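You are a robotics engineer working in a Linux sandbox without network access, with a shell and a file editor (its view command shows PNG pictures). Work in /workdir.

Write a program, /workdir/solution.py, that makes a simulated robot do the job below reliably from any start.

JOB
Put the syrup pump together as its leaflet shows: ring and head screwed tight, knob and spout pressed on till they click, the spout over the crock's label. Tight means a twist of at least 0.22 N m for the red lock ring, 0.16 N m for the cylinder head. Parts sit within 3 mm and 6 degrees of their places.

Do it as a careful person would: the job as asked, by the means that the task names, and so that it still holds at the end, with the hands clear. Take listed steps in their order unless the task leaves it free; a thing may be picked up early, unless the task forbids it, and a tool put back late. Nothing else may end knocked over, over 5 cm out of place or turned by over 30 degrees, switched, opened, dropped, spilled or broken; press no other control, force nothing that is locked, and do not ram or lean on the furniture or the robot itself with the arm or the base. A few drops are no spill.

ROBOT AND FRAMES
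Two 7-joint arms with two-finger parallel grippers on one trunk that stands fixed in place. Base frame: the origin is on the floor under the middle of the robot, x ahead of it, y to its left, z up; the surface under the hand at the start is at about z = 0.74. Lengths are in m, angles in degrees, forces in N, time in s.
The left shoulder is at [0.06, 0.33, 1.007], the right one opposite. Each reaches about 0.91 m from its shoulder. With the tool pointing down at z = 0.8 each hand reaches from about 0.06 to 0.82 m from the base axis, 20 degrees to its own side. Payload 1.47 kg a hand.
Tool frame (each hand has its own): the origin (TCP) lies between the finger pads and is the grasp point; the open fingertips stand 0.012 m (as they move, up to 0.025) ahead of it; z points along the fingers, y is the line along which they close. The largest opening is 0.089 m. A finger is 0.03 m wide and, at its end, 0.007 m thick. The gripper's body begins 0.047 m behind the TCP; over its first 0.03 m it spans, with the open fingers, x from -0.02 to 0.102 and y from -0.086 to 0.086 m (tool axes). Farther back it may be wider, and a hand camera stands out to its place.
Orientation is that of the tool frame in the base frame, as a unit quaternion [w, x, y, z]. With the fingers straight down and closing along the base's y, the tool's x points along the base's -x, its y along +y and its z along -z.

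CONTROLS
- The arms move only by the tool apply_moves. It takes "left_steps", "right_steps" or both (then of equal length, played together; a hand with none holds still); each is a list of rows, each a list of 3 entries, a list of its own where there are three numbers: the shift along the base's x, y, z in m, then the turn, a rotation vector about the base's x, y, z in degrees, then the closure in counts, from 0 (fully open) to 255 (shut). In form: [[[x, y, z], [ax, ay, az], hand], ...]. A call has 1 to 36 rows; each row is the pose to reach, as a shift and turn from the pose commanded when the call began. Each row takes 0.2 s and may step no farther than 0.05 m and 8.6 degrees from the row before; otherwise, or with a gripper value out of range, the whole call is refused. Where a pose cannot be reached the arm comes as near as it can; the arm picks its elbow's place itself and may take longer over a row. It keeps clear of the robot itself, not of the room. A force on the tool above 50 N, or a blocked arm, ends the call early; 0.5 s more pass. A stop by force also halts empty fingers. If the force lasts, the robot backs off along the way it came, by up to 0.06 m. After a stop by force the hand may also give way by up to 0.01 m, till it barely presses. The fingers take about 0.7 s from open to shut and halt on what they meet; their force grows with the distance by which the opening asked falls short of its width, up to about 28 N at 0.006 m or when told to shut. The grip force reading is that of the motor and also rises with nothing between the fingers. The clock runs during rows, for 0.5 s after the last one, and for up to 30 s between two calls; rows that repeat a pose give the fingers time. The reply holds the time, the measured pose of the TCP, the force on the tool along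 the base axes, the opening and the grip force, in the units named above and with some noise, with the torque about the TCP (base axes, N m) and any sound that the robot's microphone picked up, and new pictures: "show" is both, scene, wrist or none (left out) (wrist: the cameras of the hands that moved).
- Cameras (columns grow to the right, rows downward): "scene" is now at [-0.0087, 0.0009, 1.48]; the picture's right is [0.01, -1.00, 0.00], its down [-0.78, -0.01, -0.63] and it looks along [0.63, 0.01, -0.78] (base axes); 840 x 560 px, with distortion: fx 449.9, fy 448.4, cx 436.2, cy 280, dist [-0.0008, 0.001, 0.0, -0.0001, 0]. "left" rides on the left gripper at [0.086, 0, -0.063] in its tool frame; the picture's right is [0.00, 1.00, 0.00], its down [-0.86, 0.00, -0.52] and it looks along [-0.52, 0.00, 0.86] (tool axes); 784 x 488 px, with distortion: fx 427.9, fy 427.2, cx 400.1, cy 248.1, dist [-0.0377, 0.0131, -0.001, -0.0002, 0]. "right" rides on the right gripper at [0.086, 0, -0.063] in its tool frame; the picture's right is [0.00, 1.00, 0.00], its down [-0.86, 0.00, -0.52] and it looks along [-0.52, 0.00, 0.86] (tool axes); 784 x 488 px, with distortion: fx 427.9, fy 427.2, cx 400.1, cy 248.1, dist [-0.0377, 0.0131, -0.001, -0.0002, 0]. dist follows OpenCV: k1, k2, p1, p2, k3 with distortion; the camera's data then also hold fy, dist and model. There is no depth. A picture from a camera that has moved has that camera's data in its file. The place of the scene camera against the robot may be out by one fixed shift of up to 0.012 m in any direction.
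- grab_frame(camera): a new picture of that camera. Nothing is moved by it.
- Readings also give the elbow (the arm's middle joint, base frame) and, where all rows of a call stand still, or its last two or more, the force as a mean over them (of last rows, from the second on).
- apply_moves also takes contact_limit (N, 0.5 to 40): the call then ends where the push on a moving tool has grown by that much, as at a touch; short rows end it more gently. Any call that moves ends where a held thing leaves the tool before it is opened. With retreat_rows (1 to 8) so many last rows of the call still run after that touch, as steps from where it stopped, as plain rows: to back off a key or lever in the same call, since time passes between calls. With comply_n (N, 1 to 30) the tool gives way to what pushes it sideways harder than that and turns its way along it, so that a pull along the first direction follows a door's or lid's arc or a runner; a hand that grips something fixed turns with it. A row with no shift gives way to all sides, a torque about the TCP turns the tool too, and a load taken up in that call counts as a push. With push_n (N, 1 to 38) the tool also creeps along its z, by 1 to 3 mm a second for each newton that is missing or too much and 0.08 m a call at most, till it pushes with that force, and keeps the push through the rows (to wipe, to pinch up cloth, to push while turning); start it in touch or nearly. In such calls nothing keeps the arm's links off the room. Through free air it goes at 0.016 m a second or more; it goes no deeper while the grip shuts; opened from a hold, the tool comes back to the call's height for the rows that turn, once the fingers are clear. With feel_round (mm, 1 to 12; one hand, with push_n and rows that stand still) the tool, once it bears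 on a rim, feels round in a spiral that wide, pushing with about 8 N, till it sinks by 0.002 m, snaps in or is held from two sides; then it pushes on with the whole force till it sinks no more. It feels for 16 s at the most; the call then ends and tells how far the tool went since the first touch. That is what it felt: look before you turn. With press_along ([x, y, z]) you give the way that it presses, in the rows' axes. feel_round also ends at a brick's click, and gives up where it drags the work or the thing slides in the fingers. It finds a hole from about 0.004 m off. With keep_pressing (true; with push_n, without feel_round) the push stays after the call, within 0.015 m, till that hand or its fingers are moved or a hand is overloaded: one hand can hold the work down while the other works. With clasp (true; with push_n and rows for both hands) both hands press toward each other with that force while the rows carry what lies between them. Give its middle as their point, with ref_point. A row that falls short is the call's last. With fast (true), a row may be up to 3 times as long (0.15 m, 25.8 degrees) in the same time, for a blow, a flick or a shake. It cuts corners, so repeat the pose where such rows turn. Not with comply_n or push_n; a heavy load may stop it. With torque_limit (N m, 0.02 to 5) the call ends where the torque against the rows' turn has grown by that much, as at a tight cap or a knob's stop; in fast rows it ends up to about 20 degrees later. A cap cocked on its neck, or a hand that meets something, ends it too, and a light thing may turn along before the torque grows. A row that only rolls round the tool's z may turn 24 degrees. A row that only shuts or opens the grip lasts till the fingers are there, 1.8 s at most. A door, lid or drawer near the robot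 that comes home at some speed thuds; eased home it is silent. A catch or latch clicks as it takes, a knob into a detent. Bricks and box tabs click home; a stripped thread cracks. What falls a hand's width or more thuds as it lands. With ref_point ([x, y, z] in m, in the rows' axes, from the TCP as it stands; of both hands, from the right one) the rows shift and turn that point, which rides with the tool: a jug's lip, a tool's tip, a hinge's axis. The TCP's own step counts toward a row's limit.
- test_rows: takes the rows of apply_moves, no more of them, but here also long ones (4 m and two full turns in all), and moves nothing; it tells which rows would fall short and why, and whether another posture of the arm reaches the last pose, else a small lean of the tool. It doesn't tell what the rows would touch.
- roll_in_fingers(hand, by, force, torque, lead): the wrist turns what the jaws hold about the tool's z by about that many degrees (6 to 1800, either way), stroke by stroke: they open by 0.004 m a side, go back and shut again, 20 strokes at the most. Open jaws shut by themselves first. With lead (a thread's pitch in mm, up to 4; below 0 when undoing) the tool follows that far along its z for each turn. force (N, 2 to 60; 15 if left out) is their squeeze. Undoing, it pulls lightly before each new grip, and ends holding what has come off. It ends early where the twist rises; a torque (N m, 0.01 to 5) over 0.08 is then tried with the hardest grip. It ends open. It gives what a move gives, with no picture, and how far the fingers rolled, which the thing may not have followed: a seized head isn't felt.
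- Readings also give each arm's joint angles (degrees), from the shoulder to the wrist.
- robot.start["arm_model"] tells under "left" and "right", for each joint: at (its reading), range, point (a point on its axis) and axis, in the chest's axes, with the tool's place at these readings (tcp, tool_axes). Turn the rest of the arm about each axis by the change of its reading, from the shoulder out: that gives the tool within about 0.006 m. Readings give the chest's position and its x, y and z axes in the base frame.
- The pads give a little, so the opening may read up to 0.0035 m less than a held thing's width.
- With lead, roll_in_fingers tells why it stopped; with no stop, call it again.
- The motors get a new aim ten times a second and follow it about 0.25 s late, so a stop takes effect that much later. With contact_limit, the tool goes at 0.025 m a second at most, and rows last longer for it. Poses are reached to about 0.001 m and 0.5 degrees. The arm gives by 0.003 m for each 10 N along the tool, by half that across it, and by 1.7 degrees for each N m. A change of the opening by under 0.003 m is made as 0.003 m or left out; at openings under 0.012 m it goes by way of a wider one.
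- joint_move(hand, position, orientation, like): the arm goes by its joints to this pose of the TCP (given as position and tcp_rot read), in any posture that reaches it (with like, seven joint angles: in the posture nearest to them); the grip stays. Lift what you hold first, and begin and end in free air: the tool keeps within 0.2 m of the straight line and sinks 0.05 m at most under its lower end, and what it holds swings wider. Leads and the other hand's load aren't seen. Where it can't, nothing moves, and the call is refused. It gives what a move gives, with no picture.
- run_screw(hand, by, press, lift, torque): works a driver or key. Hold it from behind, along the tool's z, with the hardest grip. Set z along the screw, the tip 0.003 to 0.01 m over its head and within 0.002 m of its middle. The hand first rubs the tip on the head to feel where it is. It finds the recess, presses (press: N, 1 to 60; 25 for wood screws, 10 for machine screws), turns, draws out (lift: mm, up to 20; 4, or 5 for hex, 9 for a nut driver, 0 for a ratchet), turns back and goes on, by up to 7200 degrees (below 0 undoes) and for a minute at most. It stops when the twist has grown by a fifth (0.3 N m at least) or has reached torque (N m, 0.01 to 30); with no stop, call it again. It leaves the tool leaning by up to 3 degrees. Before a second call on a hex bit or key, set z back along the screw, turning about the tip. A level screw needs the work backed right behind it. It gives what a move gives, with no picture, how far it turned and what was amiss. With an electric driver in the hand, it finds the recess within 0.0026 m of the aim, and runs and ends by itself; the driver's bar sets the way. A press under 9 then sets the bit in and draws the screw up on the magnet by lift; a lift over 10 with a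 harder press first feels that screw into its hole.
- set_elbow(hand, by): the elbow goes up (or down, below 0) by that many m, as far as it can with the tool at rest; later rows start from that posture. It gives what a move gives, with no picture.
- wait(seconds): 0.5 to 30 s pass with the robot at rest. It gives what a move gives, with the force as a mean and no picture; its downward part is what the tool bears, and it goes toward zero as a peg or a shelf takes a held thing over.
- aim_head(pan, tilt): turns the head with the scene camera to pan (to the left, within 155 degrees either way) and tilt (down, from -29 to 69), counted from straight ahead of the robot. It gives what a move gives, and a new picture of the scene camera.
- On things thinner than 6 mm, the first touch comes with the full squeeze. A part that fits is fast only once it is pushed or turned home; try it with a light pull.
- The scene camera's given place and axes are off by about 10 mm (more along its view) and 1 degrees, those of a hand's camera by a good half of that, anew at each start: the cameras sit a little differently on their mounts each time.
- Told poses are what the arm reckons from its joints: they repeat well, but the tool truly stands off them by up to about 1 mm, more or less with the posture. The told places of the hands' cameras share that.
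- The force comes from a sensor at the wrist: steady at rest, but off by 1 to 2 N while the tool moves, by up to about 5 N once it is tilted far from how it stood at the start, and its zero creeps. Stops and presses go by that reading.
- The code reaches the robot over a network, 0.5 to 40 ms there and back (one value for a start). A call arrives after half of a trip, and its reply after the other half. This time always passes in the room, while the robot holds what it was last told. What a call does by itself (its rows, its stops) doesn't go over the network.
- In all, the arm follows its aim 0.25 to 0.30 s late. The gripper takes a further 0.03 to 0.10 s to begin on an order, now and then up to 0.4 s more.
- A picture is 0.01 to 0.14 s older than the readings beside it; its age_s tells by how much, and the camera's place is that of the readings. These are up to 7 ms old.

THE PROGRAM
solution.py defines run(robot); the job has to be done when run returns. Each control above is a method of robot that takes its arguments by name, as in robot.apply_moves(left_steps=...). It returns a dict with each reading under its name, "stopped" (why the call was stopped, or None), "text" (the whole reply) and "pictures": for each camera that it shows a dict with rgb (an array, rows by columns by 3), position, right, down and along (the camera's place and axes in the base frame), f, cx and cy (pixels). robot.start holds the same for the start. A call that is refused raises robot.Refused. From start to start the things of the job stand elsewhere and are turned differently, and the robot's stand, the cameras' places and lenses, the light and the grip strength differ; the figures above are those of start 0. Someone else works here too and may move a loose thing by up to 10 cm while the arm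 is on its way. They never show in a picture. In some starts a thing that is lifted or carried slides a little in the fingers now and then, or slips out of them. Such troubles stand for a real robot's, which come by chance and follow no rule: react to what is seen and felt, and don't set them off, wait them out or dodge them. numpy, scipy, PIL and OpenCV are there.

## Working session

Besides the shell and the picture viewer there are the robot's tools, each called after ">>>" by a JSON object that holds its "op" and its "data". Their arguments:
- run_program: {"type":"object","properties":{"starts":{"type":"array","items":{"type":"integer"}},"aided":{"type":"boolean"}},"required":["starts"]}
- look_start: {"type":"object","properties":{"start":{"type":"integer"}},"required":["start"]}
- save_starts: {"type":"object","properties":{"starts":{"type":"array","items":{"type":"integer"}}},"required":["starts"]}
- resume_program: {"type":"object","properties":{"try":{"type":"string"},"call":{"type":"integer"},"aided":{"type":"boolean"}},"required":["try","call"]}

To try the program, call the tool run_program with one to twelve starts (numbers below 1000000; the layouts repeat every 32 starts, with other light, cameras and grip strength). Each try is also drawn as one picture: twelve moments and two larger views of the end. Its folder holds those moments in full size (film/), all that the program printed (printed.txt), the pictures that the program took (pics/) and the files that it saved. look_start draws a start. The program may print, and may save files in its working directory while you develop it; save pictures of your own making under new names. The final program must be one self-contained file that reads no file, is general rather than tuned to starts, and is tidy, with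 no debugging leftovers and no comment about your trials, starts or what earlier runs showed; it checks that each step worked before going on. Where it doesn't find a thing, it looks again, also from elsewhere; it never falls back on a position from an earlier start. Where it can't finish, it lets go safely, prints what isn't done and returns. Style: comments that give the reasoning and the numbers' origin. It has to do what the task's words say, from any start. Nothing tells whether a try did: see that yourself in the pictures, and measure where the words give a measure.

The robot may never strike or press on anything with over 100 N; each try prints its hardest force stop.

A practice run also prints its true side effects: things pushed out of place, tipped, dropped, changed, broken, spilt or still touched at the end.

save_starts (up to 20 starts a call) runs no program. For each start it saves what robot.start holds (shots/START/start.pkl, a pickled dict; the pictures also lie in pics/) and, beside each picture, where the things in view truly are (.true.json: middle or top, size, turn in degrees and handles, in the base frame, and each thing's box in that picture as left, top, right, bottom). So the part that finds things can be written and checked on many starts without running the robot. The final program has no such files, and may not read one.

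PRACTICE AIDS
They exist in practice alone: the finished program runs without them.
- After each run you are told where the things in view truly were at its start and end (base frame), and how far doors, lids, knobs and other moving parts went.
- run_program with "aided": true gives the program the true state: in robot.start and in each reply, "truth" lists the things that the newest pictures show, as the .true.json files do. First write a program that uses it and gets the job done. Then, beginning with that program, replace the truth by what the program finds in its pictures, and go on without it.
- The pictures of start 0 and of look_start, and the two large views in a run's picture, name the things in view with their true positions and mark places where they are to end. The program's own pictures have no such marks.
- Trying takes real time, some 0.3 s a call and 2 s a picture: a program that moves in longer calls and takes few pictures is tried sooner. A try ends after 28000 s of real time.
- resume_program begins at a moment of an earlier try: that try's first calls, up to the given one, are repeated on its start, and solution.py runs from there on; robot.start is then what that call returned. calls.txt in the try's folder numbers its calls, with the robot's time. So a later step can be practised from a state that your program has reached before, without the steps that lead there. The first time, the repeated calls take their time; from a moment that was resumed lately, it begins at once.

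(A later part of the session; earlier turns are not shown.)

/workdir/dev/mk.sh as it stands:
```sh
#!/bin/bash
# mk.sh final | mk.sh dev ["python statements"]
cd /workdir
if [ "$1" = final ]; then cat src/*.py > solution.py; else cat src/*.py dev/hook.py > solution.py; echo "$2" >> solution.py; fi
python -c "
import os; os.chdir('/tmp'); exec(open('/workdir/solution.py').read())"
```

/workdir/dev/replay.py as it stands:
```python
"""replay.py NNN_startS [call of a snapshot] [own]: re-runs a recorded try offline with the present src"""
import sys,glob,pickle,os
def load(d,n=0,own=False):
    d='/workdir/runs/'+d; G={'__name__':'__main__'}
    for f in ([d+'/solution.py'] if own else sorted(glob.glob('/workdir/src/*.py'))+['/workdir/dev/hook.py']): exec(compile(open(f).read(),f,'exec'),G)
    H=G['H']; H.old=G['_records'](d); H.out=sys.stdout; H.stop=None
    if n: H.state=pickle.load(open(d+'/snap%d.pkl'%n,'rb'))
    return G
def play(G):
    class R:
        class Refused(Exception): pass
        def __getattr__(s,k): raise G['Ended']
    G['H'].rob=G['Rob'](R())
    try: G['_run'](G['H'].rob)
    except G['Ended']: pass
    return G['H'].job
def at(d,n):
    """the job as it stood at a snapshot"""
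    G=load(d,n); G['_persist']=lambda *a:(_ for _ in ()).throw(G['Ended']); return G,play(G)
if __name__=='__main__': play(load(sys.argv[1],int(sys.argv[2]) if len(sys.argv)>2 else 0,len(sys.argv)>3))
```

```bash
cd /workdir && cat src/40_bench.py
```

```text
# ---------------------------------------------------------------------------------------------
# What is known of the bench and of the things on it
# ---------------------------------------------------------------------------------------------

TALLEST = TABLE + 0.28  # nothing on the bench stands higher than the leaflet
# Matches that a wrong thing gives never, hardly ever and seldom; the right one's least.
SURE, CLEAR, LIKELY, FAINT = 0.38, 0.335, 0.29, 0.2


class Trouble(Exception):
    """Something didn't work; the step may be tried again."""


def cheapest(options, costs):
    if np.isinf(costs).all():
        raise Trouble('the arm finds no room there')
    return options[np.unravel_index(np.argmin(costs), costs.shape)]


@dataclass
class Grip:
    """Where the pads take a part, in mm in its frame."""

    width: float
    height: float  # of the contact on the gripped axis
    floor: float  # the height that the fingers mustn't pass; if greater, they come from the foot
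    at: tuple = (0, 0)  # where that axis stands
    spins: tuple = tuple(range(0, 360, 15))  # of the hand about it; at 90 it closes along x
    corner: bool = False  # whether one finger only has room for a corner, in a small hole
    tipped: float = 0  # degrees by which all this is turned about the part's y
    sides: tuple = (15, 10, 20, 6, 24, 3.5)  # how far the contact may lie from the pad's side edge

    @property
    def contact(self):
        return turn(Y, self.tipped) @ [*self.at, self.height] * MM


def by_faces(thickness, radius):
    """The grip for a disc that stands on its rim, if a neighbour leaves no room for another."""
    return Grip(thickness, 0.4 * radius, 2 - radius, (thickness / 2, 0), (90, 270), tipped=-90)


@dataclass(eq=False)
class Part:
    """A thing on the bench. Its heights on the pump are in mm above the pump body's foot."""

    name: str
    shape: Shape
    colour: tuple
    grips: list = ()  # the best first
    x: float = CYLINDER_X  # where its axis stands on the pump body
    entry: float = MOUTH  # height of its foot where it first has to fit
    loose: float = 0  # ... where it rests before it is fastened, or is let go to drop in
    home: float = 0  # ... in the end
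    torque: float = None  # N m that it has to be screwed tight with
    push: Grip = None  # how the fingers bear on it, if it is a push fit
    rubs: float = 0  # N that it may take to slide it in
    clicks: bool = False
    rests: tuple = (0,)  # leans in which it rests on a flat top
    leans: tuple = ()  # further ones, against something
    halfway: tuple = ()  # further ones in which it is put down, on its way to being turned over
    round: bool = True
    two_ended: bool = False  # either end may go down
    sealed: bool = False  # whether it wears the blue seal
    sketch: Shape = None  # what is searched for, if not its shape
    pose: np.ndarray = None  # while it lies on the bench
    hint: tuple = (0.55, 0)  # where it is looked for first if it gets lost
    not_at: tuple = ()  # places where it was thought to be, and a close look didn't show it
    fallen: bool = False

    @cached_property
    def attitudes(self):
        """Rotations for each lean, in steps that move no point by more than 8 mm."""
        found = []
        for tilt in self.rests + self.leans:
            radius = self.shape.reach * (np.sin(np.radians(abs(tilt))) if self.round else 1)
            count = 2 * int(np.pi * radius / (8 * MM) + 0.5) or 1
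            found.append(turn(Z, np.arange(count) * 360 / count) @ turn(X, tilt))
        return np.concatenate(found)

    @property
    def middle(self):
        return carry(self.pose, self.shape.middle)

    @property
    def drops(self):
        """Whether its place lies deeper in a tube than the fingers can follow."""
        return self.loose - self.home > 10

    def seat(self, height):
        """Its pose in the crock's frame, at a height."""
        return pose(place=np.array([self.x, 0, CROCK_FLOOR + height]) * MM)

    def flipped(self, frame, axis):
        return turned(frame, turn(axis, 180), carry(frame, self.shape.middle))

    def with_lean(self, frame, degrees):
        """A pose tipped about the part's middle until it has a given lean."""
        axis = unit(np.cross(Z, frame[:3, 2]) + 1e-9 * X)
        return turned(frame, turn(axis, degrees - lean(frame)), carry(frame, self.shape.middle))

    def tidied(self, frame):
        """The same pose, with a round part's y axis level and a two-ended one's foot down."""
        if self.two_ended and lean(frame) > 90:
            frame = self.flipped(frame, frame[:3, 0])
        if self.round:
            up = frame[:3, 2]
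            level = unit(np.cross(Z, up) + 1e-6 * Y)
            frame = pose(np.c_[np.cross(level, up), level, up], frame[:3, 3])
        return frame

    def measure(self, guess, views, reach):
        """The part's pose near a guess, and how well it matches the views in edges and colour.

        A round part that has fallen may lie upside down, and looks much the same then.
        """
        guesses = [guess]
        if self.fallen and self.round and not self.two_ended:
            guesses.append(self.flipped(guess, guess[:3, 0]))
        return max((self.fitted(one, views, reach) for one in guesses), key=lambda one: one[1])

    def fitted(self, guess, views, reach):
        """A lean is hard to see exactly, so one in which the part rests wins if it fits as well."""
        tilt = 6 if self.fallen or len(self.rests + self.leans) > 1 else 0.02
        rise = reach / 2 if self.grips else 0.2  # what is never lifted stands on the table
        slack = tilt, tilt, 5, reach / 2, reach / 2, rise
        frame, match = fit(self.shape, guess, views, slack, reach)
        rest = min(np.abs(self.rests), key=lambda degrees: abs(degrees - lean(frame)))
        if tilt > 1 and abs(rest - lean(frame)) < 8:
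            resting = self.with_lean(frame, rest)
            resting = fit(self.shape, resting, views, (0.02, 0.02, 2, 2, 2, 2), 2)
            if resting[1] > 0.88 * match:
                frame, match = resting
        if self.sketch:  # a thin wire's edges are about a fifth less clear than a solid part's
            match = np.sqrt(match * fit(self.sketch, frame, views, [1] * 6, 1)[1]) / 0.8
        return self.tidied(frame), match * self.evidence(frame, views)

    def evidence(self, frame, views, others=()):
        """Less than 1 where the part lacks its colour, or its seal where that faces a view."""
        hits = [1]
        for view in views:
            points, coloured = carry(frame, self.shape.sparse), view.coloured(self.colour)
            if self.sealed:
                facing = Ball.CIRCLE @ unit(carry(inverse(frame), view.eye)) > 0.6
                points = carry(frame, SEAL[facing])
                coloured = cv2.dilate(view.coloured(BLUE), disc(2))
            points = points[view.sees(points, [(self.shape, frame), *others])]
            hits.extend(view.at(coloured, view.project(points)))
        return min(1, 0.2 + 1.6 * np.mean(hits))

    def shown(self, frame, views):
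        """Less than 1 unless two of the views show most of the part."""
        seen = sum(view.sees(carry(frame, self.shape.sparse)) for view in views) / len(views[:2])
        return min(1, 1.3 * np.minimum(seen, 1).mean())


def cover_side(frame, views):
    """The cover's plate looks the same from both sides: only its fin tells which one is up."""
    up, down = sorted([frame, frame @ pose(turn(X, 180), 2 * MM * Z)], key=lean)
    return up if fit(FIN, up, views, [1] * 6, 2)[1] > 0.7 * FAINT else down


def masked(views, things, margin, screens=()):
    """Copies of views in which some (shape, pose) are blanked out, and others hide what is behind
    them only.
    """
    copies = [copy(view) for view in views]
    for view in copies:
        view.open, view.screens = view.open.copy(), screens
        for shape, frame in things:
            for solid in shape.solids:
                view.blind(carry(frame, solid.hull), margin)
    return copies


class Relief:
    """The heights of everything on the bench, to keep a hand clear of it."""

    LOW, CELL, SIZE = np.array([0, -0.8]), 2 * MM, (560, 800)
    MARGINS = np.array([1, 4, 8, 16]) * MM
    COSTS = np.array([np.inf, 5, 1.5, 0.4, 0])  # by how many of the margins are kept

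    def __init__(self, things, strangers=np.zeros(SIZE, np.float32), on_top=None):
        """Things are (shape, pose). Under the one on top, e.g. on a peg, nothing is in the way."""
        heights = np.full(self.SIZE, TABLE, np.float32)
        for shape, frame in things:
            points = carry(frame, shape.skin)
            np.maximum.at(heights.reshape(-1), self.cells(points), points[:, 2].astype(np.float32))
        self.heights = cv2.morphologyEx(heights, cv2.MORPH_CLOSE, np.ones((3, 3), np.uint8))
        if on_top:
            covered = Relief([on_top]).heights > TABLE + MM
            self.heights[covered] = np.minimum(self.heights[covered], TABLE + BOARD_TOP * MM)
        self.widened = [cv2.dilate(self.heights, disc(m / self.CELL + 0.5)) for m in self.MARGINS]
        self.strangers, self.wariness = strangers, 10

    def cells(self, points):
        index = ((points[..., :2] - self.LOW) / self.CELL + 0.5).astype(int)
        return np.ravel_multi_index(np.moveaxis(index, -1, 0), self.SIZE, mode='clip')

    def under(self, points):
        return self.heights.take(self.cells(points))

    def crowding(self, points):
        """A cost for each set of points: 0 in free air, more the nearer it is to something, and
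        infinite at a touch. Its lowest points, the fingertips, may pass closely over a top.
        """
        cells, z = self.cells(points), points[..., 2]
        over_lowest = (z - z.min(-1, keepdims=True)) / 2
        kept = sum(np.all(z - heights.take(cells) > np.minimum(margin, over_lowest) + MM, -1)
                   for heights, margin in zip(self.widened, self.MARGINS))
        doubtful = np.mean(z < self.strangers.take(cells), -1)
        return self.COSTS[kept] + self.wariness * np.sqrt(doubtful)

    def bears(self, points, play):
        """Whether each set of points rests on something and sinks into nothing, within a play."""
        cells, z = self.cells(points), points[..., 2]
        support = np.maximum(self.widened[2], self.strangers).take(cells)
        sunk = np.mean(z < cv2.erode(self.heights, disc(3)).take(cells) - play, -1)
        return (sunk < 0.1) & np.any(z < support + play, -1)

    def room(self, points):
        """How far bare table reaches all round these points."""
        bare = (self.heights < TABLE + MM) & (self.strangers == 0)
        return ndimage.distance_transform_edt(bare).take(self.cells(points)) * self.CELL

    def free_spot(self, radius):
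        """A place in easy reach with bare table all round it: rather aside than far ahead."""
        places = np.argwhere(np.ones(self.SIZE)) * self.CELL + self.LOW
        remote = norm((places - [0.45, 0]) * [0.1, 0.05])
        best = np.argmax(np.minimum(self.room(places), radius) - remote)
        return np.r_[places[best], TABLE]


def strange_heights(views, things):
    """How high things that aren't the pump's may stand, in Relief's cells; 0 on bare table.

    In a view, bare table is what can be reached from round the known things without crossing an
    edge. Anything may stand on a place up to the level at which a view sees bare table, or a
    known thing, right through it.
    """
    known = np.uint8(Relief(things).heights[::2, ::2] > TABLE + MM)
    points = np.argwhere(np.ones(known.shape)) * 2 * Relief.CELL + Relief.LOW
    points = np.c_[points, np.full(len(points), TABLE)]
    beside = points[(cv2.dilate(known, disc(5)) > known).ravel()]
    open_air = []
    for view, rest in zip(views, masked(views, things, 6)):
        plain = np.uint8(norm(np.hypot(*view.gradient)) < 2.5 * view.grain + 3)
        plain = cv2.erode(cv2.medianBlur(plain, 3), disc(2))
        _, patches = cv2.connectedComponents(plain & rest.open)
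        votes = np.bincount(view.at(patches, view.project(beside)), minlength=patches.max() + 1)
        bare = np.uint8((votes >= 25)[patches] & (patches > 0) | (rest.open < view.open))
        open_air.append(cv2.erode(cv2.dilate(bare, disc(7)), disc(3)) & view.open)
    heights, rising = np.zeros(len(points), np.float32), np.arange(len(points))
    for z in np.arange(4 * MM, TALLEST - TABLE, 8 * MM):
        rising = rising[~np.any([view.at(image, view.project(points[rising] + z * Z))
                                 for view, image in zip(views, open_air)], 0)]
        heights[rising] = TABLE + z + 4 * MM
    heights = heights.reshape(known.shape)
    # Up to the table's edge there is only air; that and the rim are no place to put things.
    heights[:np.argmax(np.mean(heights == 0, 1) > 0.15) + 2] = TABLE
    return np.kron(heights, np.ones((2, 2), np.float32))


class Bench:
    """The pump's parts in the order of the leaflet, and where everything was last seen."""

    def __init__(self):
        self.crock = Part('crock', CROCK, BROWN, round=False)
        self.board = Part('drying board', BOARD, GREEN, round=False)
        # The pads lie on the spout's cap, on both legs of its bend or, only to get it out of a
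        # tight spot, above and below its level run.
        by_cap = Grip(30, 11, -8, spins=(0, 90, 180, 270))
        by_tube = Grip(12, 40, 30, (8, 0), (0, 180))
        by_run = [Grip(12, 38 * way, 38 * way - 24, (-48.5 * way, 0), (75, 90, 105, 255, 270, 285),
                       tipped=90 * way) for way in (1, -1)]
        # A cover that lies upside down is taken between its small hole and its raised end. Stood
        # on its edge a little past the upright, it then drops over by itself.
        by_hole = Grip(28, -1, 8.3, (72.5, 0), (90, 270), corner=True)
        self.parts = [
            Part('pump body', BODY, GREY, [Grip(38, 114, 98, (CYLINDER_X, 0))], x=0, entry=94,
                 halfway=(101, -101), round=False),
            Part('cover', COVER, GREY, [Grip(8, 11, 4, (FIN_X, 0), (90, 270)), by_hole], x=0,
                 loose=94, home=94, halfway=(70, -70), round=False),
            Part('lock ring', RING, RED, [Grip(55, 7, 2), by_faces(12, 27)], loose=103, home=97,
                 torque=0.22, leans=(15,), two_ended=True),
            Part('small ball', SMALL_BALL, YELLOW, [Grip(13, 6.35, 1.8)], RISER_X, entry=129.5,
                 loose=129.5, home=106.6),
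            Part('large ball', LARGE_BALL, BLUE, [Grip(19, 9.5, 3)], loose=MOUTH, home=15.5),
            Part('spring', SPRING, GREY, [Grip(28, 57, 44)], loose=88, home=24, rests=(0, 90),
                 leans=(15, 30, 45, 60, 75), two_ended=True, sketch=WIRE),
            Part('plunger', PLUNGER, ANY, [Grip(12, height, 42) for height in (62, 74, 86)],
                 loose=94, home=94, push=Grip(0, 99.5, 95), rubs=13, sealed=True, rests=(0, 97),
                 leans=tuple(range(11, 90, 11))),
            Part('cylinder head', HEAD, GREY,
                 [Grip(50, 11, 6.5), Grip(50, 5, 16), by_faces(17, 25)], entry=ROD_TOP - 14,
                 loose=123, home=117, torque=0.16, leans=(15,), halfway=(90,)),
            *[Part('collar', COLLAR, ORANGE, [Grip(26, 7, 2), by_faces(12, 13)], entry=ROD_TOP,
                   loose=height, home=height, rests=(0, 90), leans=(30,), two_ended=True)
              for height in (134, 146)],
            Part('knob', KNOB, BLACK, [Grip(40, 17, -6), Grip(40, 15, 26), by_faces(27, 20)],
                 entry=ROD_TOP, loose=178.5, home=177, push=Grip(0, 31.5, 27), rubs=7, clicks=True,
                 rests=(0, 53, 90, 180)),
            Part('spout', SPOUT, GREY, [by_cap, by_tube, *by_run], RISER_X, loose=114, home=111,
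                 push=replace(by_tube, at=(11, 0), sides=(15,)), clicks=True, rests=(108, -108),
                 leans=(0,), round=False)]
        self.body, self.cover, self.plunger, self.head, self.spout = (
            self.parts[i] for i in (0, 1, 6, 7, 11))
        self.things = [self.crock, self.board] + self.parts
        self.levels = {}  # the parts that are on the pump, with the heights of their feet
        self.strangers = np.zeros(Relief.SIZE, np.float32)
        self.label = -X  # the way that the crock's label faces

    def standing(self, *without):
        """Shape and pose of everything whose place is known."""
        return [(thing.shape, thing.pose) for thing in self.things
                if thing.pose is not None and thing not in without]

    def relief(self, *without):
        return Relief(self.standing(*without), self.strangers)

    def pump(self, *without):
        """The shape of the crock with what is on it."""
        return Shape(*CROCK.solids, *[Placed(solid, part.seat(level)[:3, 3])
                                      for part, level in self.levels.items() if part not in without
                                      for solid in part.shape.solids])

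    def placed(self, part, level=None):
        """A part's pose on the pump, at a level or where it is now."""
        if part is self.crock:
            return part.pose
        return self.crock.pose @ part.seat(self.levels[part] if level is None else level)

    def round_about(self, part):
        """The relief that a hand has to keep clear of when it reaches for a part on the pump."""
        pump = [] if part is self.crock else [(self.pump(part), self.crock.pose)]
        return Relief(self.standing(self.crock) + pump, self.strangers)

    def mount(self, part, level):
        """Notes that a part is on the pump, or (without a level) that it isn't after all."""
        if level is None:
            del self.levels[part]
        else:
            part.pose, part.hint, self.levels[part] = None, self.crock.pose[:2, 3], level
        self.crock.shape, self.crock.colour = self.pump(), ANY if self.levels else BROWN

    def put(self, thing, frame):
        """Notes where a thing lies. Heights are seen less well than places, so a thing that is
        seen near the table or the board's top is taken to lie on it.
        """
        if thing is self.crock:  # its ends differ only by the label, which stays on its side
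            facing = heading(frame) + 180 * (frame[:3, 0] @ self.label < 0)
            frame = pose(turn(Z, facing), [*frame[:2, 3], TABLE])
            self.label = frame[:3, 0]
        gaps = carry(frame, thing.shape.skin)[:, 2].min() - TABLE - np.array([0, BOARD_TOP * MM])
        gap = min(gaps, key=abs)
        thing.pose = shifted(frame, -gap * Z) if gap < 4 * MM else frame
        thing.hint = thing.middle[:2]

    def find(self, thing, groups, low, high, freely=False):
        """The best (pose, match) for a thing between two corners, away from all known things.

        The two arms reckon their places a little differently, so each one's views are a group.
        """
        known, relief = self.standing(thing, self.board, self.cover), self.relief(thing)
        screens = []
        if freely:  # it may lie at or on the crock too, but isn't one of the small parts there
            known = self.standing(thing, self.board, self.cover, self.crock)
            known += [(part.shape, self.placed(part)) for part in list(self.levels)[2:]]
            screens = [(CROCK, self.crock.pose)]
        ground = Relief([(top.shape, top.pose) for top in (self.board, self.cover)
                         if top is not thing and top.pose is not None])
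        # Foreign things are rich in chance matches. A small one may be the part itself though,
        # unless it stood there before the part fell.
        clutter = cv2.morphologyEx(np.uint8(self.strangers > TABLE + MM), cv2.MORPH_OPEN,
                                   disc((10 if thing.fallen else 32) * MM / Relief.CELL))

        def odds(places):
            doubts = sum(norm(places[..., :2] - place) < 0.04 for place in thing.not_at)
            return 0.7 ** (doubts + clutter.take(ground.cells(places)) * (not thing.sealed))

        groups = [masked(group, known, 3, screens) for group in groups]
        guesses = [(*guess, views) for views in groups
                   for guess in (search_freely(thing, views, relief.bears, low, high) if freely else
                                 search(thing, views, ground.under, odds, low, high))]
        guesses = sorted(guesses, key=lambda guess: -guess[0])[:12]
        # The votes tell a place better than an attitude: more of these are tried at the best ones.
        trials = [(poses[0], views) for _, poses, views in guesses]
        trials += [(guess, views) for _, poses, views in guesses[:2 * (len(thing.rests) > 1)]
                   for guess in poses[1:25]]
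        found = [(None, 0)]
        for guess, views in trials:
            middle = carry(guess, thing.shape.middle)
            views = sorted(views, key=lambda view: norm(view.eye - middle) - view.sees(middle))[:3]
            # What isn't round looks much the same when it is turned end for end.
            for end in [guess] if thing.round else [guess, thing.flipped(guess, Z)]:
                frame, match = thing.measure(end, views, 7)
                if not thing.fallen or relief.bears(carry(frame, thing.shape.sparse), 7 * MM):
                    found.append((frame, match * odds(middle) * thing.shown(frame, views)))
            if len(found) > 4 and max(match for _, match in found) > SURE:
                break
        frame, match = max(found, key=lambda one: one[1])
        if match and thing is self.cover and thing.fallen:
            frame = cover_side(frame, views)
        return frame, match

    def find_all(self, groups):
        """Finds the large things first; the table round them tells where the others can be."""
        for things in (self.things[:4], self.things[4:]):
            for thing in things:
                frame, match = self.find(thing, groups, (0.2, -0.5), (0.95, 0.58))
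                if match > LIKELY:
                    self.put(thing, frame)
                elif match:
                    thing.hint = frame[:2, 3]
            self.strangers = strange_heights(sum(groups, []), self.standing())
```

```bash
cd /workdir && export OMP_NUM_THREADS=1 OPENBLAS_NUM_THREADS=1; python dev/replay.py 051_start220 365 2>&1 | grep " hold " | cut -c1-150 | head -2; dev/mk.sh dev; tail -c 300 solution.py; df -h /workdir | tail -1; du -sh runs
```

```text
385 594s/4   hold [0.635 0.014 0.976] hd-32.6 ln9.6 err[-0.5 -0.1 -2. ] true hd42 ln10
(H.state,open('snap%d.pkl'%H.resume[1],'wb'))
    H.rob=Rob(robot)
    try: _run(H.rob)
    except Ended: pass
    except Exception: log('CRASH',_tb.format_exc()); print('CRASH',_tb.format_exc()[-200:])
    import resource; log('END memory',resource.getrusage(resource.RUSAGE_SELF).ru_maxrss//1024)

/dev/vda        252G  8.2G   73G  11% /
6.6G	runs
```

>>> {"op": "run_program", "data": {"starts": [300,301,302,303,304,305,306,307,308,309,310,229], "aided": true}}

```text
start 300: the program ran to its end; ended at 1291 s after 781 calls; force stops 0; side effects: none; picture: runs/052_start300/film.png
truly, at the start (base frame, m): syrup crock middle [0.424, 0.056, 0.79], turned -90.0 degrees; pump body middle [0.43, 0.202, 0.804], turned -88.0 degrees; crock cover middle [0.46, 0.328, 0.748], turned -95.0 degrees; large valve ball middle [0.273, 0.137, 0.749], turned 62.0 degrees; small valve ball middle [0.468, -0.111, 0.754], turned 143.0 degrees; pump spring middle [0.564, 0.159, 0.775], turned -15.0 degrees; plunger middle [0.476, -0.274, 0.774], turned 174.0 degrees; portion collar middle [0.319, -0.214, 0.754], turned 91.0 degrees; portion collar middle [0.248, -0.048, 0.752], turned -36.0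 degrees; red lock ring middle [0.285, 0.206, 0.746], turned -90.0 degrees; cylinder head middle [0.291, 0.347, 0.748], turned 7.0 degrees; pump knob middle [0.584, 0.03, 0.753], turned 83.0 degrees; pump spout middle [0.686, -0.184, 0.752], turned 163.0 degrees; black roller middle [0.475, -0.306, 0.765], turned -90.0 degrees; drying board middle [0.388, -0.121, 0.754], turned -91.0 degrees; red roller middle [0.475, -0.367, 0.765], turned -90.0 degrees
truly, at the end (base frame, m): syrup crock middle [0.425, 0.057, 0.79], turned -90.0 degrees; pump body middle [0.424, 0.057, 0.81], turned -89.0 degrees; crock cover middle [0.423, 0.057, 0.848], turned -89.0 degrees; large valve ball middle [0.464, 0.057, 0.771], turned 166.0 degrees; small valve ball middle [0.374, 0.056, 0.859], turned 85.0 degrees; pump spring middle [0.465, 0.058, 0.805], turned 125.0 degrees; plunger middle [0.463, 0.057, 0.887], turned -56.0 degrees; portion collar middle [0.464, 0.058, 0.886], turned -24.0 degrees; portion collar middle [0.464, 0.058, 0.898], turned -62.0 degrees; red lock ring middle [0.464, 0.057, 0.849], turned -65.0 degrees; cylinder head middle [0.464, 0.057, 0.872], turned -37.0 degrees; pump knob middle [0.463, 0.057, 0.937], turned 60.0 degrees; pump spout middle [0.341, 0.056, 0.885], turned -90.0 degrees; brass thumb nut middle [0.28, -0.542, 0.748], turned -90.0 degrees; brass thumb nut middle [0.28, -0.604, 0.748], turned -90.0 degrees; black thumb nut middle [0.415, 0.712, 0.822], turned -90.0 degrees
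plunger: the fingers came down on something
The pump is together.

start 301: the program ran to its end; ended at 1468 s after 902 calls; force stops 0; side effects: none; picture: runs/052_start301/film.png
truly, at the start (base frame, m): syrup crock middle [0.727, 0.153, 0.79], turned -87.0 degrees; pump body middle [0.704, 0.278, 0.804], turned -93.0 degrees; crock cover middle [0.719, 0.444, 0.748], turned -117.0 degrees; large valve ball middle [0.586, 0.274, 0.749], turned 97.0 degrees; small valve ball middle [0.733, 0.042, 0.754], turned -63.0 degrees; pump spring middle [0.66, 0.025, 0.783], turned 138.0 degrees; plunger middle [0.549, -0.147, 0.787], turned 9.0 degrees; portion collar middle [0.566, 0.147, 0.746], turned -7.0 degrees; red lock ring middle [0.531, 0.284, 0.746], turned -3.0 degrees; cylinder head middle [0.553, 0.362, 0.748], turned -18.0 degrees; pump knob middle [0.87, 0.044, 0.753], turned 81.0 degrees; pump spout middle [0.634, -0.155, 0.752], turned 91.0 degrees; crumb pan middle [0.6, -0.3, 0.749], turned -90.0 degrees; drying board middle [0.715, -0.03, 0.754], turned -90.0 degrees; black roller middle [0.775, -0.205, 0.765], turned -90.0 degrees; brass thumb nut middle [0.58, -0.442, 0.748], turned -90.0 degrees
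truly, at the end (base frame, m): syrup crock middle [0.651, 0.253, 0.79], turned -103.0 degrees; pump body middle [0.651, 0.253, 0.81], turned -102.0 degrees; crock cover middle [0.651, 0.253, 0.848], turned -102.0 degrees; plunger middle [0.691, 0.245, 0.887], turned 105.0 degrees; portion collar middle [0.691, 0.244, 0.886], turned 67.0 degrees; portion collar middle [0.691, 0.244, 0.898], turned -103.0 degrees; red lock ring middle [0.691, 0.245, 0.849], turned -29.0 degrees; cylinder head middle [0.691, 0.245, 0.872], turned -122.0 degrees; pump knob middle [0.691, 0.245, 0.937], turned 144.0 degrees; pump spout middle [0.571, 0.27, 0.885], turned -102.0 degrees; brass thumb nut middle [0.58, -0.504, 0.748], turned -90.0 degrees; green nozzle cap middle [0.58, -0.566, 0.75], turned -90.0 degrees; brass thumb nut middle [0.58, -0.442, 0.748], turned -90.0 degrees; batter nozzle middle [0.58, -0.635, 0.769], turned -90.0 degrees
The pump is together.

start 302: the program ran to its end; ended at 1152 s after 753 calls; force stops 0; side effects: none; picture: runs/052_start302/film.png
truly, at the start (base frame, m): syrup crock middle [0.526, 0.05, 0.79], turned -95.0 degrees; pump body middle [0.504, 0.183, 0.804], turned -98.0 degrees; crock cover middle [0.612, 0.335, 0.748], turned -88.0 degrees; large valve ball middle [0.404, 0.01, 0.749], turned -26.0 degrees; small valve ball middle [0.658, 0.114, 0.746], turned -95.0 degrees; pump spring middle [0.536, -0.121, 0.783], turned -132.0 degrees; plunger middle [0.587, -0.286, 0.78], turned 40.0 degrees; portion collar middle [0.703, -0.229, 0.746], turned 179.0 degrees; portion collar middle [0.334, 0.025, 0.746], turned -62.0 degrees; red lock ring middle [0.472, 0.382, 0.746], turned 10.0 degrees; cylinder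 head middle [0.373, 0.214, 0.748], turned 1.0 degrees; pump knob middle [0.363, -0.174, 0.757], turned -78.0 degrees; pump spout middle [0.491, -0.195, 0.775], turned -90.0 degrees; drying board middle [0.515, -0.13, 0.754], turned -90.0 degrees; black roller middle [0.575, -0.305, 0.765], turned -90.0 degrees; crumb pan middle [0.4, -0.4, 0.749], turned -90.0 degrees
truly, at the end (base frame, m): syrup crock middle [0.528, 0.05, 0.79], turned -96.0 degrees; pump body middle [0.528, 0.052, 0.81], turned -96.0 degrees; crock cover middle [0.527, 0.051, 0.848], turned -96.0 degrees; large valve ball middle [0.568, 0.048, 0.771], turned -178.0 degrees; small valve ball middle [0.479, 0.057, 0.859], turned 80.0 degrees; pump spring middle [0.567, 0.048, 0.805], turned -22.0 degrees; plunger middle [0.568, 0.048, 0.887], turned -102.0 degrees; portion collar middle [0.568, 0.048, 0.898], turned -22.0 degrees; portion collar middle [0.568, 0.048, 0.886], turned -8.0 degrees; red lock ring middle [0.568, 0.048, 0.849], turned 100.0 degrees; cylinder head middle [0.568, 0.048, 0.872], turned -172.0 degrees; pump knob middle [0.568, 0.048, 0.937], turned -144.0 degrees; pump spout middle [0.446, 0.06, 0.885], turned -96.0 degrees; brass thumb nut middle [0.38, -0.542, 0.748], turned -90.0 degrees; brass thumb nut middle [0.38, -0.604, 0.748], turned -90.0 degrees; crumb pan middle [0.4, -0.4, 0.749], turned -90.0 degrees
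The pump is together.

start 303: the program ran to its end; ended at 1188 s after 779 calls; force stops 0; side effects: none; picture: runs/052_start303/film.png
truly, at the start (base frame, m): syrup crock middle [0.664, 0.099, 0.79], turned -97.0 degrees; pump body middle [0.69, 0.236, 0.804], turned 76.0 degrees; crock cover middle [0.644, 0.402, 0.748], turned -109.0 degrees; large valve ball middle [0.472, 0.2, 0.749], turned 71.0 degrees; small valve ball middle [0.5, -0.199, 0.746], turned -95.0 degrees; pump spring middle [0.536, 0.107, 0.775], turned 33.0 degrees; plunger middle [0.516, -0.096, 0.796], turned 23.0 degrees; portion collar middle [0.748, -0.066, 0.754], turned -41.0 degrees; portion collar middle [0.445, -0.039, 0.746], turned -74.0 degrees; red lock ring middle [0.488, 0.368, 0.746], turned -70.0 degrees; cylinder head middle [0.547, 0.23, 0.748], turned -54.0 degrees; pump knob middle [0.625, -0.086, 0.761], turned 69.0 degrees; pump spout middle [0.591, -0.145, 0.775], turned -90.0 degrees; drying board middle [0.615, -0.08, 0.754], turned -90.0 degrees; crumb pan middle [0.5, -0.35, 0.749], turned -90.0 degrees; black roller middle [0.675, -0.255, 0.765], turned -90.0 degrees
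truly, at the end (base frame, m): syrup crock middle [0.663, 0.099, 0.79], turned -97.0 degrees; pump body middle [0.664, 0.099, 0.81], turned -97.0 degrees; crock cover middle [0.664, 0.098, 0.848], turned -96.0 degrees; plunger middle [0.704, 0.094, 0.887], turned 75.0 degrees; portion collar middle [0.704, 0.093, 0.886], turned 26.0 degrees; portion collar middle [0.704, 0.094, 0.898], turned -98.0 degrees; red lock ring middle [0.704, 0.094, 0.849], turned 6.0 degrees; cylinder head middle [0.704, 0.094, 0.872], turned -52.0 degrees; pump knob middle [0.704, 0.094, 0.937], turned 131.0 degrees; pump spout middle [0.582, 0.108, 0.885], turned -97.0 degrees; brass thumb nut middle [0.48, -0.492, 0.748], turned -90.0 degrees; brass thumb nut middle [0.48, -0.554, 0.748], turned -90.0 degrees; green nozzle cap middle [0.48, -0.616, 0.75], turned -90.0 degrees; batter nozzle middle [0.48, -0.685, 0.769], turned -90.0 degrees; crumb pan middle [0.5, -0.35, 0.749], turned -90.0 degrees; nozzle holder middle [0.48, -0.685, 0.753], turned -90.0 degrees
The pump is together.

start 304: the program ran to its end; ended at 1181 s after 779 calls; force stops 0; side effects: none; picture: runs/052_start304/film.png
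truly, at the start (base frame, m): syrup crock middle [0.517, -0.048, 0.79], turned -78.0 degrees; pump body middle [0.543, 0.091, 0.804], turned -83.0 degrees; crock cover middle [0.531, 0.253, 0.748], turned -91.0 degrees; large valve ball middle [0.345, -0.076, 0.749], turned 14.0 degrees; small valve ball middle [0.691, -0.28, 0.746], turned -104.0 degrees; pump spring middle [0.587, -0.225, 0.783], turned 5.0 degrees; plunger middle [0.4, -0.314, 0.795], turned -156.0 degrees; portion collar middle [0.349, -0.182, 0.746], turned 10.0 degrees; portion collar middle [0.641, -0.245, 0.754], turned 168.0 degrees; red lock ring middle [0.371, 0.288, 0.746], turned -134.0 degrees; cylinder head middle [0.364, 0.026, 0.748], turned 126.0 degrees; pump knob middle [0.567, -0.151, 0.761], turned 1.0 degrees; pump spout middle [0.661, -0.342, 0.752], turned -46.0 degrees; black roller middle [0.575, -0.405, 0.765], turned -90.0 degrees; red roller middle [0.575, -0.467, 0.765], turned -90.0 degrees; drying board middle [0.515, -0.23, 0.754], turned -90.0 degrees
truly, at the end (base frame, m): syrup crock middle [0.519, -0.047, 0.79], turned -78.0 degrees; pump body middle [0.519, -0.047, 0.81], turned -79.0 degrees; crock cover middle [0.519, -0.047, 0.848], turned -79.0 degrees; plunger middle [0.558, -0.04, 0.887], turned -162.0 degrees; portion collar middle [0.559, -0.04, 0.886], turned 165.0 degrees; portion collar middle [0.559, -0.04, 0.898], turned 71.0 degrees; red lock ring middle [0.559, -0.04, 0.849], turned -177.0 degrees; cylinder head middle [0.559, -0.04, 0.872], turned -30.0 degrees; pump knob middle [0.558, -0.04, 0.937], turned -30.0 degrees; pump spout middle [0.438, -0.062, 0.885], turned -79.0 degrees; crumb pan middle [0.4, -0.5, 0.749], turned -90.0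 degrees; black thumb nut middle [0.515, 0.612, 0.822], turned -90.0 degrees; brass thumb nut middle [0.38, -0.642, 0.748], turned -90.0 degrees; brass thumb nut middle [0.38, -0.704, 0.748], turned -90.0 degrees; waffle baker lid middle [0.529, 0.72, 0.84], turned -90.0 degrees; drip ring middle [0.515, 0.72, 0.812], turned -90.0 degrees
The pump is together.

start 305: the program ran to its end; ended at 1577 s after 941 calls; force stops 0; side effects: none; picture: runs/052_start305/film.png
truly, at the start (base frame, m): syrup crock middle [0.497, 0.113, 0.79], turned -88.0 degrees; pump body middle [0.605, 0.244, 0.804], turned -96.0 degrees; crock cover middle [0.612, 0.413, 0.748], turned -77.0 degrees; large valve ball middle [0.376, 0.14, 0.749], turned 1.0 degrees; small valve ball middle [0.416, -0.006, 0.746], turned -76.0 degrees; pump spring middle [0.636, 0.121, 0.775], turned -61.0 degrees; plunger middle [0.671, -0.16, 0.795], turned -74.0 degrees; portion collar middle [0.695, 0.076, 0.746], turned 93.0 degrees; portion collar middle [0.621, -0.109, 0.754], turned -2.0 degrees; red lock ring middle [0.423, 0.241, 0.746], turned 67.0 degrees; cylinder head middle [0.455, 0.346, 0.748], turned 170.0 degrees; pump knob middle [0.404, -0.083, 0.753], turned -138.0 degrees; pump spout middle [0.49, -0.216, 0.758], turned -53.0 degrees; drying board middle [0.602, -0.098, 0.754], turned -84.0 degrees; crumb pan middle [0.45, -0.35, 0.749], turned -90.0 degrees; black roller middle [0.625, -0.255, 0.765], turned -90.0 degrees
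truly, at the end (base frame, m): syrup crock middle [0.497, 0.112, 0.79], turned -89.0 degrees; pump body middle [0.498, 0.112, 0.81], turned -88.0 degrees; crock cover middle [0.497, 0.111, 0.848], turned -88.0 degrees; plunger middle [0.538, 0.113, 0.887], turned -9.0 degrees; portion collar middle [0.538, 0.112, 0.886], turned -67.0 degrees; portion collar middle [0.538, 0.113, 0.898], turned 131.0 degrees; red lock ring middle [0.538, 0.113, 0.849], turned 165.0 degrees; cylinder head middle [0.538, 0.113, 0.872], turned -30.0 degrees; pump knob middle [0.538, 0.113, 0.937], turned -40.0 degrees; pump spout middle [0.416, 0.109, 0.885], turned -88.0 degrees; brass thumb nut middle [0.43, -0.492, 0.748], turned -90.0 degrees; brass thumb nut middle [0.43, -0.554, 0.748], turned -90.0 degrees; green nozzle cap middle [0.43, -0.616, 0.75], turned -90.0 degrees; batter nozzle middle [0.43, -0.685, 0.769], turned -90.0 degrees; crumb pan middle [0.45, -0.351, 0.749], turned -90.0 degrees; nozzle holder middle [0.43, -0.685, 0.753], turned -90.0 degrees
spout: the fingers came down on something
spout: the arm didn't get there
The pump is together.

start 306: the program ran to its end; ended at 1456 s after 896 calls; force stops 0; side effects: none; picture: runs/052_start306/film.png
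truly, at the start (base frame, m): syrup crock middle [0.567, 0.072, 0.79], turned -94.0 degrees; pump body middle [0.648, 0.205, 0.804], turned -91.0 degrees; crock cover middle [0.664, 0.347, 0.748], turned -85.0 degrees; large valve ball middle [0.454, 0.177, 0.749], turned -38.0 degrees; small valve ball middle [0.596, -0.087, 0.754], turned -121.0 degrees; pump spring middle [0.723, -0.266, 0.754], turned -173.0 degrees; plunger middle [0.562, -0.002, 0.79], turned 167.0 degrees; portion collar middle [0.468, -0.241, 0.75], turned 132.0 degrees; red lock ring middle [0.393, 0.086, 0.746], turned -42.0 degrees; cylinder head middle [0.503, 0.265, 0.748], turned -102.0 degrees; pump knob middle [0.388, -0.017, 0.753], turned 39.0 degrees; pump spout middle [0.562, -0.19, 0.775], turned -87.0 degrees; drying board middle [0.582, -0.124, 0.754], turned -87.0 degrees
truly, at the end (base frame, m): syrup crock middle [0.491, 0.071, 0.79], turned -95.0 degrees; pump body middle [0.491, 0.07, 0.81], turned -95.0 degrees; crock cover middle [0.491, 0.07, 0.848], turned -95.0 degrees; small valve ball middle [0.441, 0.074, 0.859], turned 157.0 degrees; plunger middle [0.531, 0.066, 0.887], turned 127.0 degrees; portion collar middle [0.531, 0.066, 0.886], turned -44.0 degrees; portion collar middle [0.531, 0.067, 0.898], turned -158.0 degrees; red lock ring middle [0.531, 0.066, 0.849], turned -40.0 degrees; cylinder head middle [0.531, 0.066, 0.872], turned -70.0 degrees; pump knob middle [0.531, 0.066, 0.937], turned 35.0 degrees; pump spout middle [0.409, 0.077, 0.885], turned -95.0 degrees; brass thumb nut middle [0.43, -0.542, 0.748], turned -90.0 degrees; brass thumb nut middle [0.43, -0.604, 0.748], turned -90.0 degrees; crumb pan middle [0.45, -0.4, 0.749], turned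 -90.0 degrees; green nozzle cap middle [0.43, -0.666, 0.75], turned -90.0 degrees; black thumb nut middle [0.565, 0.712, 0.822], turned -90.0 degrees
spring: the fingers came down on something
The pump is together.

start 307: the program ran to its end; ended at 1213 s after 778 calls; force stops 0; side effects: none; picture: runs/052_start307/film.png
truly, at the start (base frame, m): syrup crock middle [0.586, 0.121, 0.79], turned -88.0 degrees; pump body middle [0.645, 0.255, 0.804], turned -88.0 degrees; crock cover middle [0.509, 0.396, 0.748], turned -82.0 degrees; large valve ball middle [0.721, 0.03, 0.749], turned -51.0 degrees; small valve ball middle [0.605, -0.082, 0.754], turned -31.0 degrees; pump spring middle [0.395, 0.074, 0.775], turned 108.0 degrees; plunger middle [0.55, -0.048, 0.795], turned -20.0 degrees; portion collar middle [0.452, 0.057, 0.746], turned 126.0 degrees; portion collar middle [0.696, -0.042, 0.754], turned 5.0 degrees; red lock ring middle [0.431, 0.164, 0.746], turned 89.0 degrees; cylinder head middle [0.462, 0.281, 0.748], turned -173.0 degrees; pump knob middle [0.626, -0.179, 0.761], turned -11.0 degrees; pump spout middle [0.541, -0.145, 0.775], turned -90.0 degrees; drying board middle [0.565, -0.08, 0.754], turned -90.0 degrees; black roller middle [0.625, -0.255, 0.765], turned -90.0 degrees; crumb pan middle [0.45, -0.35, 0.749], turned -90.0 degrees
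truly, at the end (base frame, m): syrup crock middle [0.587, 0.121, 0.79], turned -89.0 degrees; pump body middle [0.586, 0.121, 0.81], turned -88.0 degrees; crock cover middle [0.586, 0.121, 0.848], turned -87.0 degrees; plunger middle [0.627, 0.122, 0.887], turned 93.0 degrees; portion collar middle [0.627, 0.122, 0.886], turned -58.0 degrees; portion collar middle [0.626, 0.122, 0.898], turned -17.0 degrees; red lock ring middle [0.626, 0.122, 0.849], turned 151.0 degrees; cylinder head middle [0.626, 0.122, 0.872], turned 46.0 degrees; pump knob middle [0.627, 0.122, 0.937], turned 62.0 degrees; pump spout middle [0.504, 0.118, 0.885], turned -88.0 degrees; brass thumb nut middle [0.43, -0.492, 0.748], turned -90.0 degrees; brass thumb nut middle [0.43, -0.554, 0.748], turned -90.0 degrees; green nozzle cap middle [0.43, -0.616, 0.75], turned -90.0 degrees; batter nozzle middle [0.43, -0.685, 0.769], turned -90.0 degrees; crumb pan middle [0.45, -0.35, 0.749], turned -90.0 degrees; nozzle holder middle [0.43, -0.685, 0.753], turned -90.0 degrees
The pump is together.

start 308: the program ran to its end; ended at 1327 s after 814 calls; force stops 0; side effects: none; picture: runs/052_start308/film.png
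truly, at the start (base frame, m): syrup crock middle [0.635, -0.04, 0.79], turned 89.0 degrees; pump body middle [0.69, 0.087, 0.804], turned -103.0 degrees; crock cover middle [0.639, 0.262, 0.748], turned -101.0 degrees; large valve ball middle [0.521, -0.227, 0.757], turned 108.0 degrees; small valve ball middle [0.644, -0.248, 0.754], turned 90.0 degrees; pump spring middle [0.781, -0.251, 0.783], turned -106.0 degrees; plunger middle [0.433, -0.187, 0.75], turned -73.0 degrees; portion collar middle [0.523, 0.08, 0.746], turned 105.0 degrees; portion collar middle [0.715, -0.162, 0.754], turned -149.0 degrees; red lock ring middle [0.463, -0.041, 0.746], turned 50.0 degrees; cylinder head middle [0.461, 0.195, 0.748], turned -78.0 degrees; pump knob middle [0.473, -0.369, 0.753], turned 85.0 degrees; pump spout middle [0.453, -0.291, 0.752], turned -84.0 degrees; crumb pan middle [0.5, -0.5, 0.749], turned -90.0 degrees
truly, at the end (base frame, m): syrup crock middle [0.554, -0.036, 0.79], turned 111.0 degrees; pump body middle [0.555, -0.036, 0.81], turned 110.0 degrees; crock cover middle [0.555, -0.037, 0.848], turned 109.0 degrees; small valve ball middle [0.602, -0.02, 0.859], turned 46.0 degrees; plunger middle [0.518, -0.05, 0.887], turned 97.0 degrees; portion collar middle [0.518, -0.051, 0.898], turned 53.0 degrees; portion collar middle [0.518, -0.051, 0.886], turned -22.0 degrees; red lock ring middle [0.518, -0.05, 0.849], turned 64.0 degrees; cylinder head middle [0.518, -0.05, 0.872], turned 34.0 degrees; pump knob middle [0.518, -0.051, 0.937], turned -176.0 degrees; pump spout middle [0.633, -0.008, 0.885], turned 110.0 degrees; crumb pan middle [0.5, -0.5, 0.749], turned -90.0 degrees; brass thumb nut middle [0.48, -0.642, 0.748], turned -90.0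 degrees; black thumb nut middle [0.615, 0.612, 0.822], turned -90.0 degrees; brass thumb nut middle [0.48, -0.704, 0.748], turned -90.0 degrees
The pump is together.

start 309: the program ran to its end; ended at 1290 s after 825 calls; force stops 0; side effects: none; picture: runs/052_start309/film.png
truly, at the start (base frame, m): syrup crock middle [0.56, 0.094, 0.79], turned -93.0 degrees; pump body middle [0.608, 0.252, 0.804], turned -84.0 degrees; crock cover middle [0.568, 0.419, 0.748], turned 97.0 degrees; large valve ball middle [0.496, -0.004, 0.757], turned 131.0 degrees; small valve ball middle [0.487, -0.058, 0.754], turned -12.0 degrees; pump spring middle [0.403, -0.176, 0.783], turned 75.0 degrees; plunger middle [0.348, 0.058, 0.787], turned 72.0 degrees; portion collar middle [0.696, -0.154, 0.746], turned 86.0 degrees; portion collar middle [0.581, -0.095, 0.754], turned -85.0 degrees; red lock ring middle [0.355, 0.258, 0.746], turned 166.0 degrees; cylinder head middle [0.411, 0.122, 0.748], turned 164.0 degrees; pump knob middle [0.692, 0.147, 0.753], turned 180.0 degrees; pump spout middle [0.491, -0.145, 0.775], turned -90.0 degrees; drying board middle [0.515, -0.08, 0.754], turned -90.0 degrees; black roller middle [0.575, -0.255, 0.765], turned -90.0 degrees; red roller middle [0.575, -0.317, 0.765], turned -90.0 degrees
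truly, at the end (base frame, m): syrup crock middle [0.564, 0.094, 0.79], turned -93.0 degrees; pump body middle [0.563, 0.093, 0.81], turned -93.0 degrees; crock cover middle [0.563, 0.092, 0.848], turned -93.0 degrees; plunger middle [0.604, 0.091, 0.887], turned 121.0 degrees; portion collar middle [0.605, 0.091, 0.886], turned 130.0 degrees; portion collar middle [0.604, 0.09, 0.898], turned -118.0 degrees; red lock ring middle [0.603, 0.091, 0.849], turned 44.0 degrees; cylinder head middle [0.603, 0.091, 0.872], turned 39.0 degrees; pump knob middle [0.604, 0.091, 0.937], turned -128.0 degrees; pump spout middle [0.481, 0.097, 0.885], turned -93.0 degrees; brass thumb nut middle [0.38, -0.492, 0.748], turned -90.0 degrees; brass thumb nut middle [0.38, -0.554, 0.748], turned -90.0 degrees; green nozzle cap middle [0.38, -0.616, 0.75], turned -90.0 degrees; batter nozzle middle [0.38, -0.685, 0.769], turned -90.0 degrees; crumb pan middle [0.4, -0.35, 0.749], turned -90.0 degrees; nozzle holder middle [0.38, -0.685, 0.753], turned -90.0 degrees
centring: the arm didn't get there
The pump is together.

start 310: the program ran to its end; ended at 1508 s after 929 calls; force stops 0; side effects: none; picture: runs/052_start310/film.png
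truly, at the start (base frame, m): syrup crock middle [0.631, 0.092, 0.79], turned -91.0 degrees; pump body middle [0.725, 0.228, 0.804], turned 84.0 degrees; crock cover middle [0.678, 0.422, 0.748], turned -100.0 degrees; large valve ball middle [0.739, -0.084, 0.757], turned -103.0 degrees; small valve ball middle [0.87, -0.117, 0.746], turned 123.0 degrees; pump spring middle [0.791, 0.132, 0.775], turned -121.0 degrees; plunger middle [0.498, -0.091, 0.787], turned 151.0 degrees; portion collar middle [0.603, 0.25, 0.746], turned -141.0 degrees; portion collar middle [0.606, -0.085, 0.754], turned 24.0 degrees; red lock ring middle [0.514, 0.447, 0.746], turned -166.0 degrees; cylinder head middle [0.498, 0.162, 0.748], turned 161.0 degrees; pump knob middle [0.627, -0.158, 0.761], turned -92.0 degrees; pump spout middle [0.482, 0.053, 0.752], turned 33.0 degrees; crumb pan middle [0.55, -0.35, 0.749], turned -90.0 degrees; drying board middle [0.665, -0.08, 0.754], turned -90.0 degrees; black roller middle [0.725, -0.255, 0.765], turned -90.0 degrees
truly, at the end (base frame, m): syrup crock middle [0.632, 0.204, 0.79], turned -97.0 degrees; pump body middle [0.632, 0.204, 0.81], turned -97.0 degrees; crock cover middle [0.631, 0.203, 0.848], turned -96.0 degrees; plunger middle [0.672, 0.199, 0.887], turned -140.0 degrees; portion collar middle [0.672, 0.199, 0.898], turned 176.0 degrees; portion collar middle [0.671, 0.199, 0.886], turned 29.0 degrees; red lock ring middle [0.671, 0.199, 0.849], turned 177.0 degrees; cylinder head middle [0.671, 0.199, 0.872], turned 98.0 degrees; pump knob middle [0.672, 0.199, 0.937], turned -104.0 degrees; pump spout middle [0.55, 0.213, 0.885], turned -96.0 degrees; brass thumb nut middle [0.53, -0.492, 0.748], turned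 -90.0 degrees; brass thumb nut middle [0.53, -0.554, 0.748], turned -90.0 degrees; green nozzle cap middle [0.53, -0.616, 0.75], turned -90.0 degrees; batter nozzle middle [0.53, -0.685, 0.769], turned -90.0 degrees; crumb pan middle [0.55, -0.35, 0.749], turned -90.0 degrees; nozzle holder middle [0.53, -0.685, 0.753], turned -90.0 degrees
spout: it slipped out of the fingers
spout: stopped in row 4 (left hand): the arm was blocked (hand on something outside); the commanded pose is now the measured one
The pump is together.

start 229: the program ran to its end; ended at 1228 s after 817 calls; force stops 0; side effects: none; picture: runs/052_start229/film.png
truly, at the start (base frame, m): syrup crock middle [0.57, 0.01, 0.79], turned -90.0 degrees; pump body middle [0.606, 0.139, 0.804], turned 71.0 degrees; crock cover middle [0.639, 0.292, 0.748], turned -98.0 degrees; large valve ball middle [0.597, -0.067, 0.749], turned 159.0 degrees; small valve ball middle [0.448, -0.034, 0.746], turned 122.0 degrees; pump spring middle [0.525, -0.166, 0.783], turned 130.0 degrees; plunger middle [0.697, 0.02, 0.787], turned 95.0 degrees; portion collar middle [0.661, -0.295, 0.746], turned -117.0 degrees; portion collar middle [0.399, -0.022, 0.746], turned -131.0 degrees; red lock ring middle [0.45, 0.181, 0.746], turned -77.0 degrees; cylinder head middle [0.446, 0.365, 0.748], turned 121.0 degrees; pump knob middle [0.439, 0.062, 0.753], turned 18.0 degrees; pump spout middle [0.541, -0.245, 0.775], turned -90.0 degrees; drying board middle [0.565, -0.18, 0.754], turned -90.0 degrees; black roller middle [0.625, -0.355, 0.765], turned -90.0 degrees; crumb pan middle [0.45, -0.45, 0.749], turned -90.0 degrees
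truly, at the end (base frame, m): syrup crock middle [0.567, 0.032, 0.79], turned -93.0 degrees; pump body middle [0.567, 0.032, 0.81], turned -93.0 degrees; crock cover middle [0.566, 0.032, 0.848], turned -93.0 degrees; small valve ball middle [0.518, 0.035, 0.859], turned -64.0 degrees; plunger middle [0.607, 0.029, 0.887], turned 167.0 degrees; portion collar middle [0.606, 0.029, 0.898], turned 33.0 degrees; portion collar middle [0.607, 0.029, 0.886], turned 117.0 degrees; red lock ring middle [0.607, 0.029, 0.849], turned 32.0 degrees; cylinder head middle [0.607, 0.029, 0.872], turned -76.0 degrees; pump knob middle [0.607, 0.029, 0.937], turned -3.0 degrees; pump spout middle [0.485, 0.038, 0.885], turned -96.0 degrees; brass thumb nut middle [0.43, -0.592, 0.748], turned -90.0 degrees; crumb pan middle [0.45, -0.45, 0.749], turned -90.0 degrees; brass thumb nut middle [0.43, -0.654, 0.748], turned -90.0 degrees; black thumb nut middle [0.565, 0.662, 0.822], turned -90.0 degrees; green nozzle cap middle [0.43, -0.716, 0.75], turned -90.0 degrees
The pump is together.
```

```bash
cd /workdir && export OMP_NUM_THREADS=1 OPENBLAS_NUM_THREADS=1; grep -h -B3 "TROUBLE.*\(get there\|blocked\)" runs/052_start3{05,09,10}/log.txt | cut -c1-260
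```

```text
790 1342s/264   bearing w22 6.0 right pad[ 0.  0. 13.] pick hd180 ln7 place hd180 ln7
790 1342s/268   plan w30 12.8 right pad[-5. -0. 18.] pick hd-0 ln63 place hd-90 ln45
794 1356s/268    SHORT right hand out of reach, approached as far as the arm can row 7 (row 7: the arm would meet the other arm; short by 0.01 m and 0.0 degrees)
794 1356s/268 TROUBLE spout the arm didn't get there @ assemble take approach look_closely go
--
754 1182s/125   find crock m0.31 [0.563 0.095 0.79 ] hd176.0 ln0.0 err[-1.   0.8 -0.4] true hd177 ln0
754 1182s/125     fit sight m0.56 [-0.2  0.3 -0.9] [-0.5  0.8 -1.3]
754 1182s/125     evidence 1.00
757 1198s/125 TROUBLE centring the arm didn't get there @ centre reach_for go
--
823 1358s/192     touches feel_into False [-0.1  0.4 -0.3] [ 0.1  1.4 -0.5]
824 1359s/192     touches put_on False [ 0.3 -0.3 -0.1] [ 0.1  1.4 -0.4]
826 1362s/192    STOP stopped in row 4 (left hand): the arm was blocked (hand on something outside); the commanded pose is now the measured one
826 1362s/192 TROUBLE spout stopped in row 4 (left hand): the arm was blocked (hand on something outside); the commanded pose is now the measured one @ assemble put_on release move
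```

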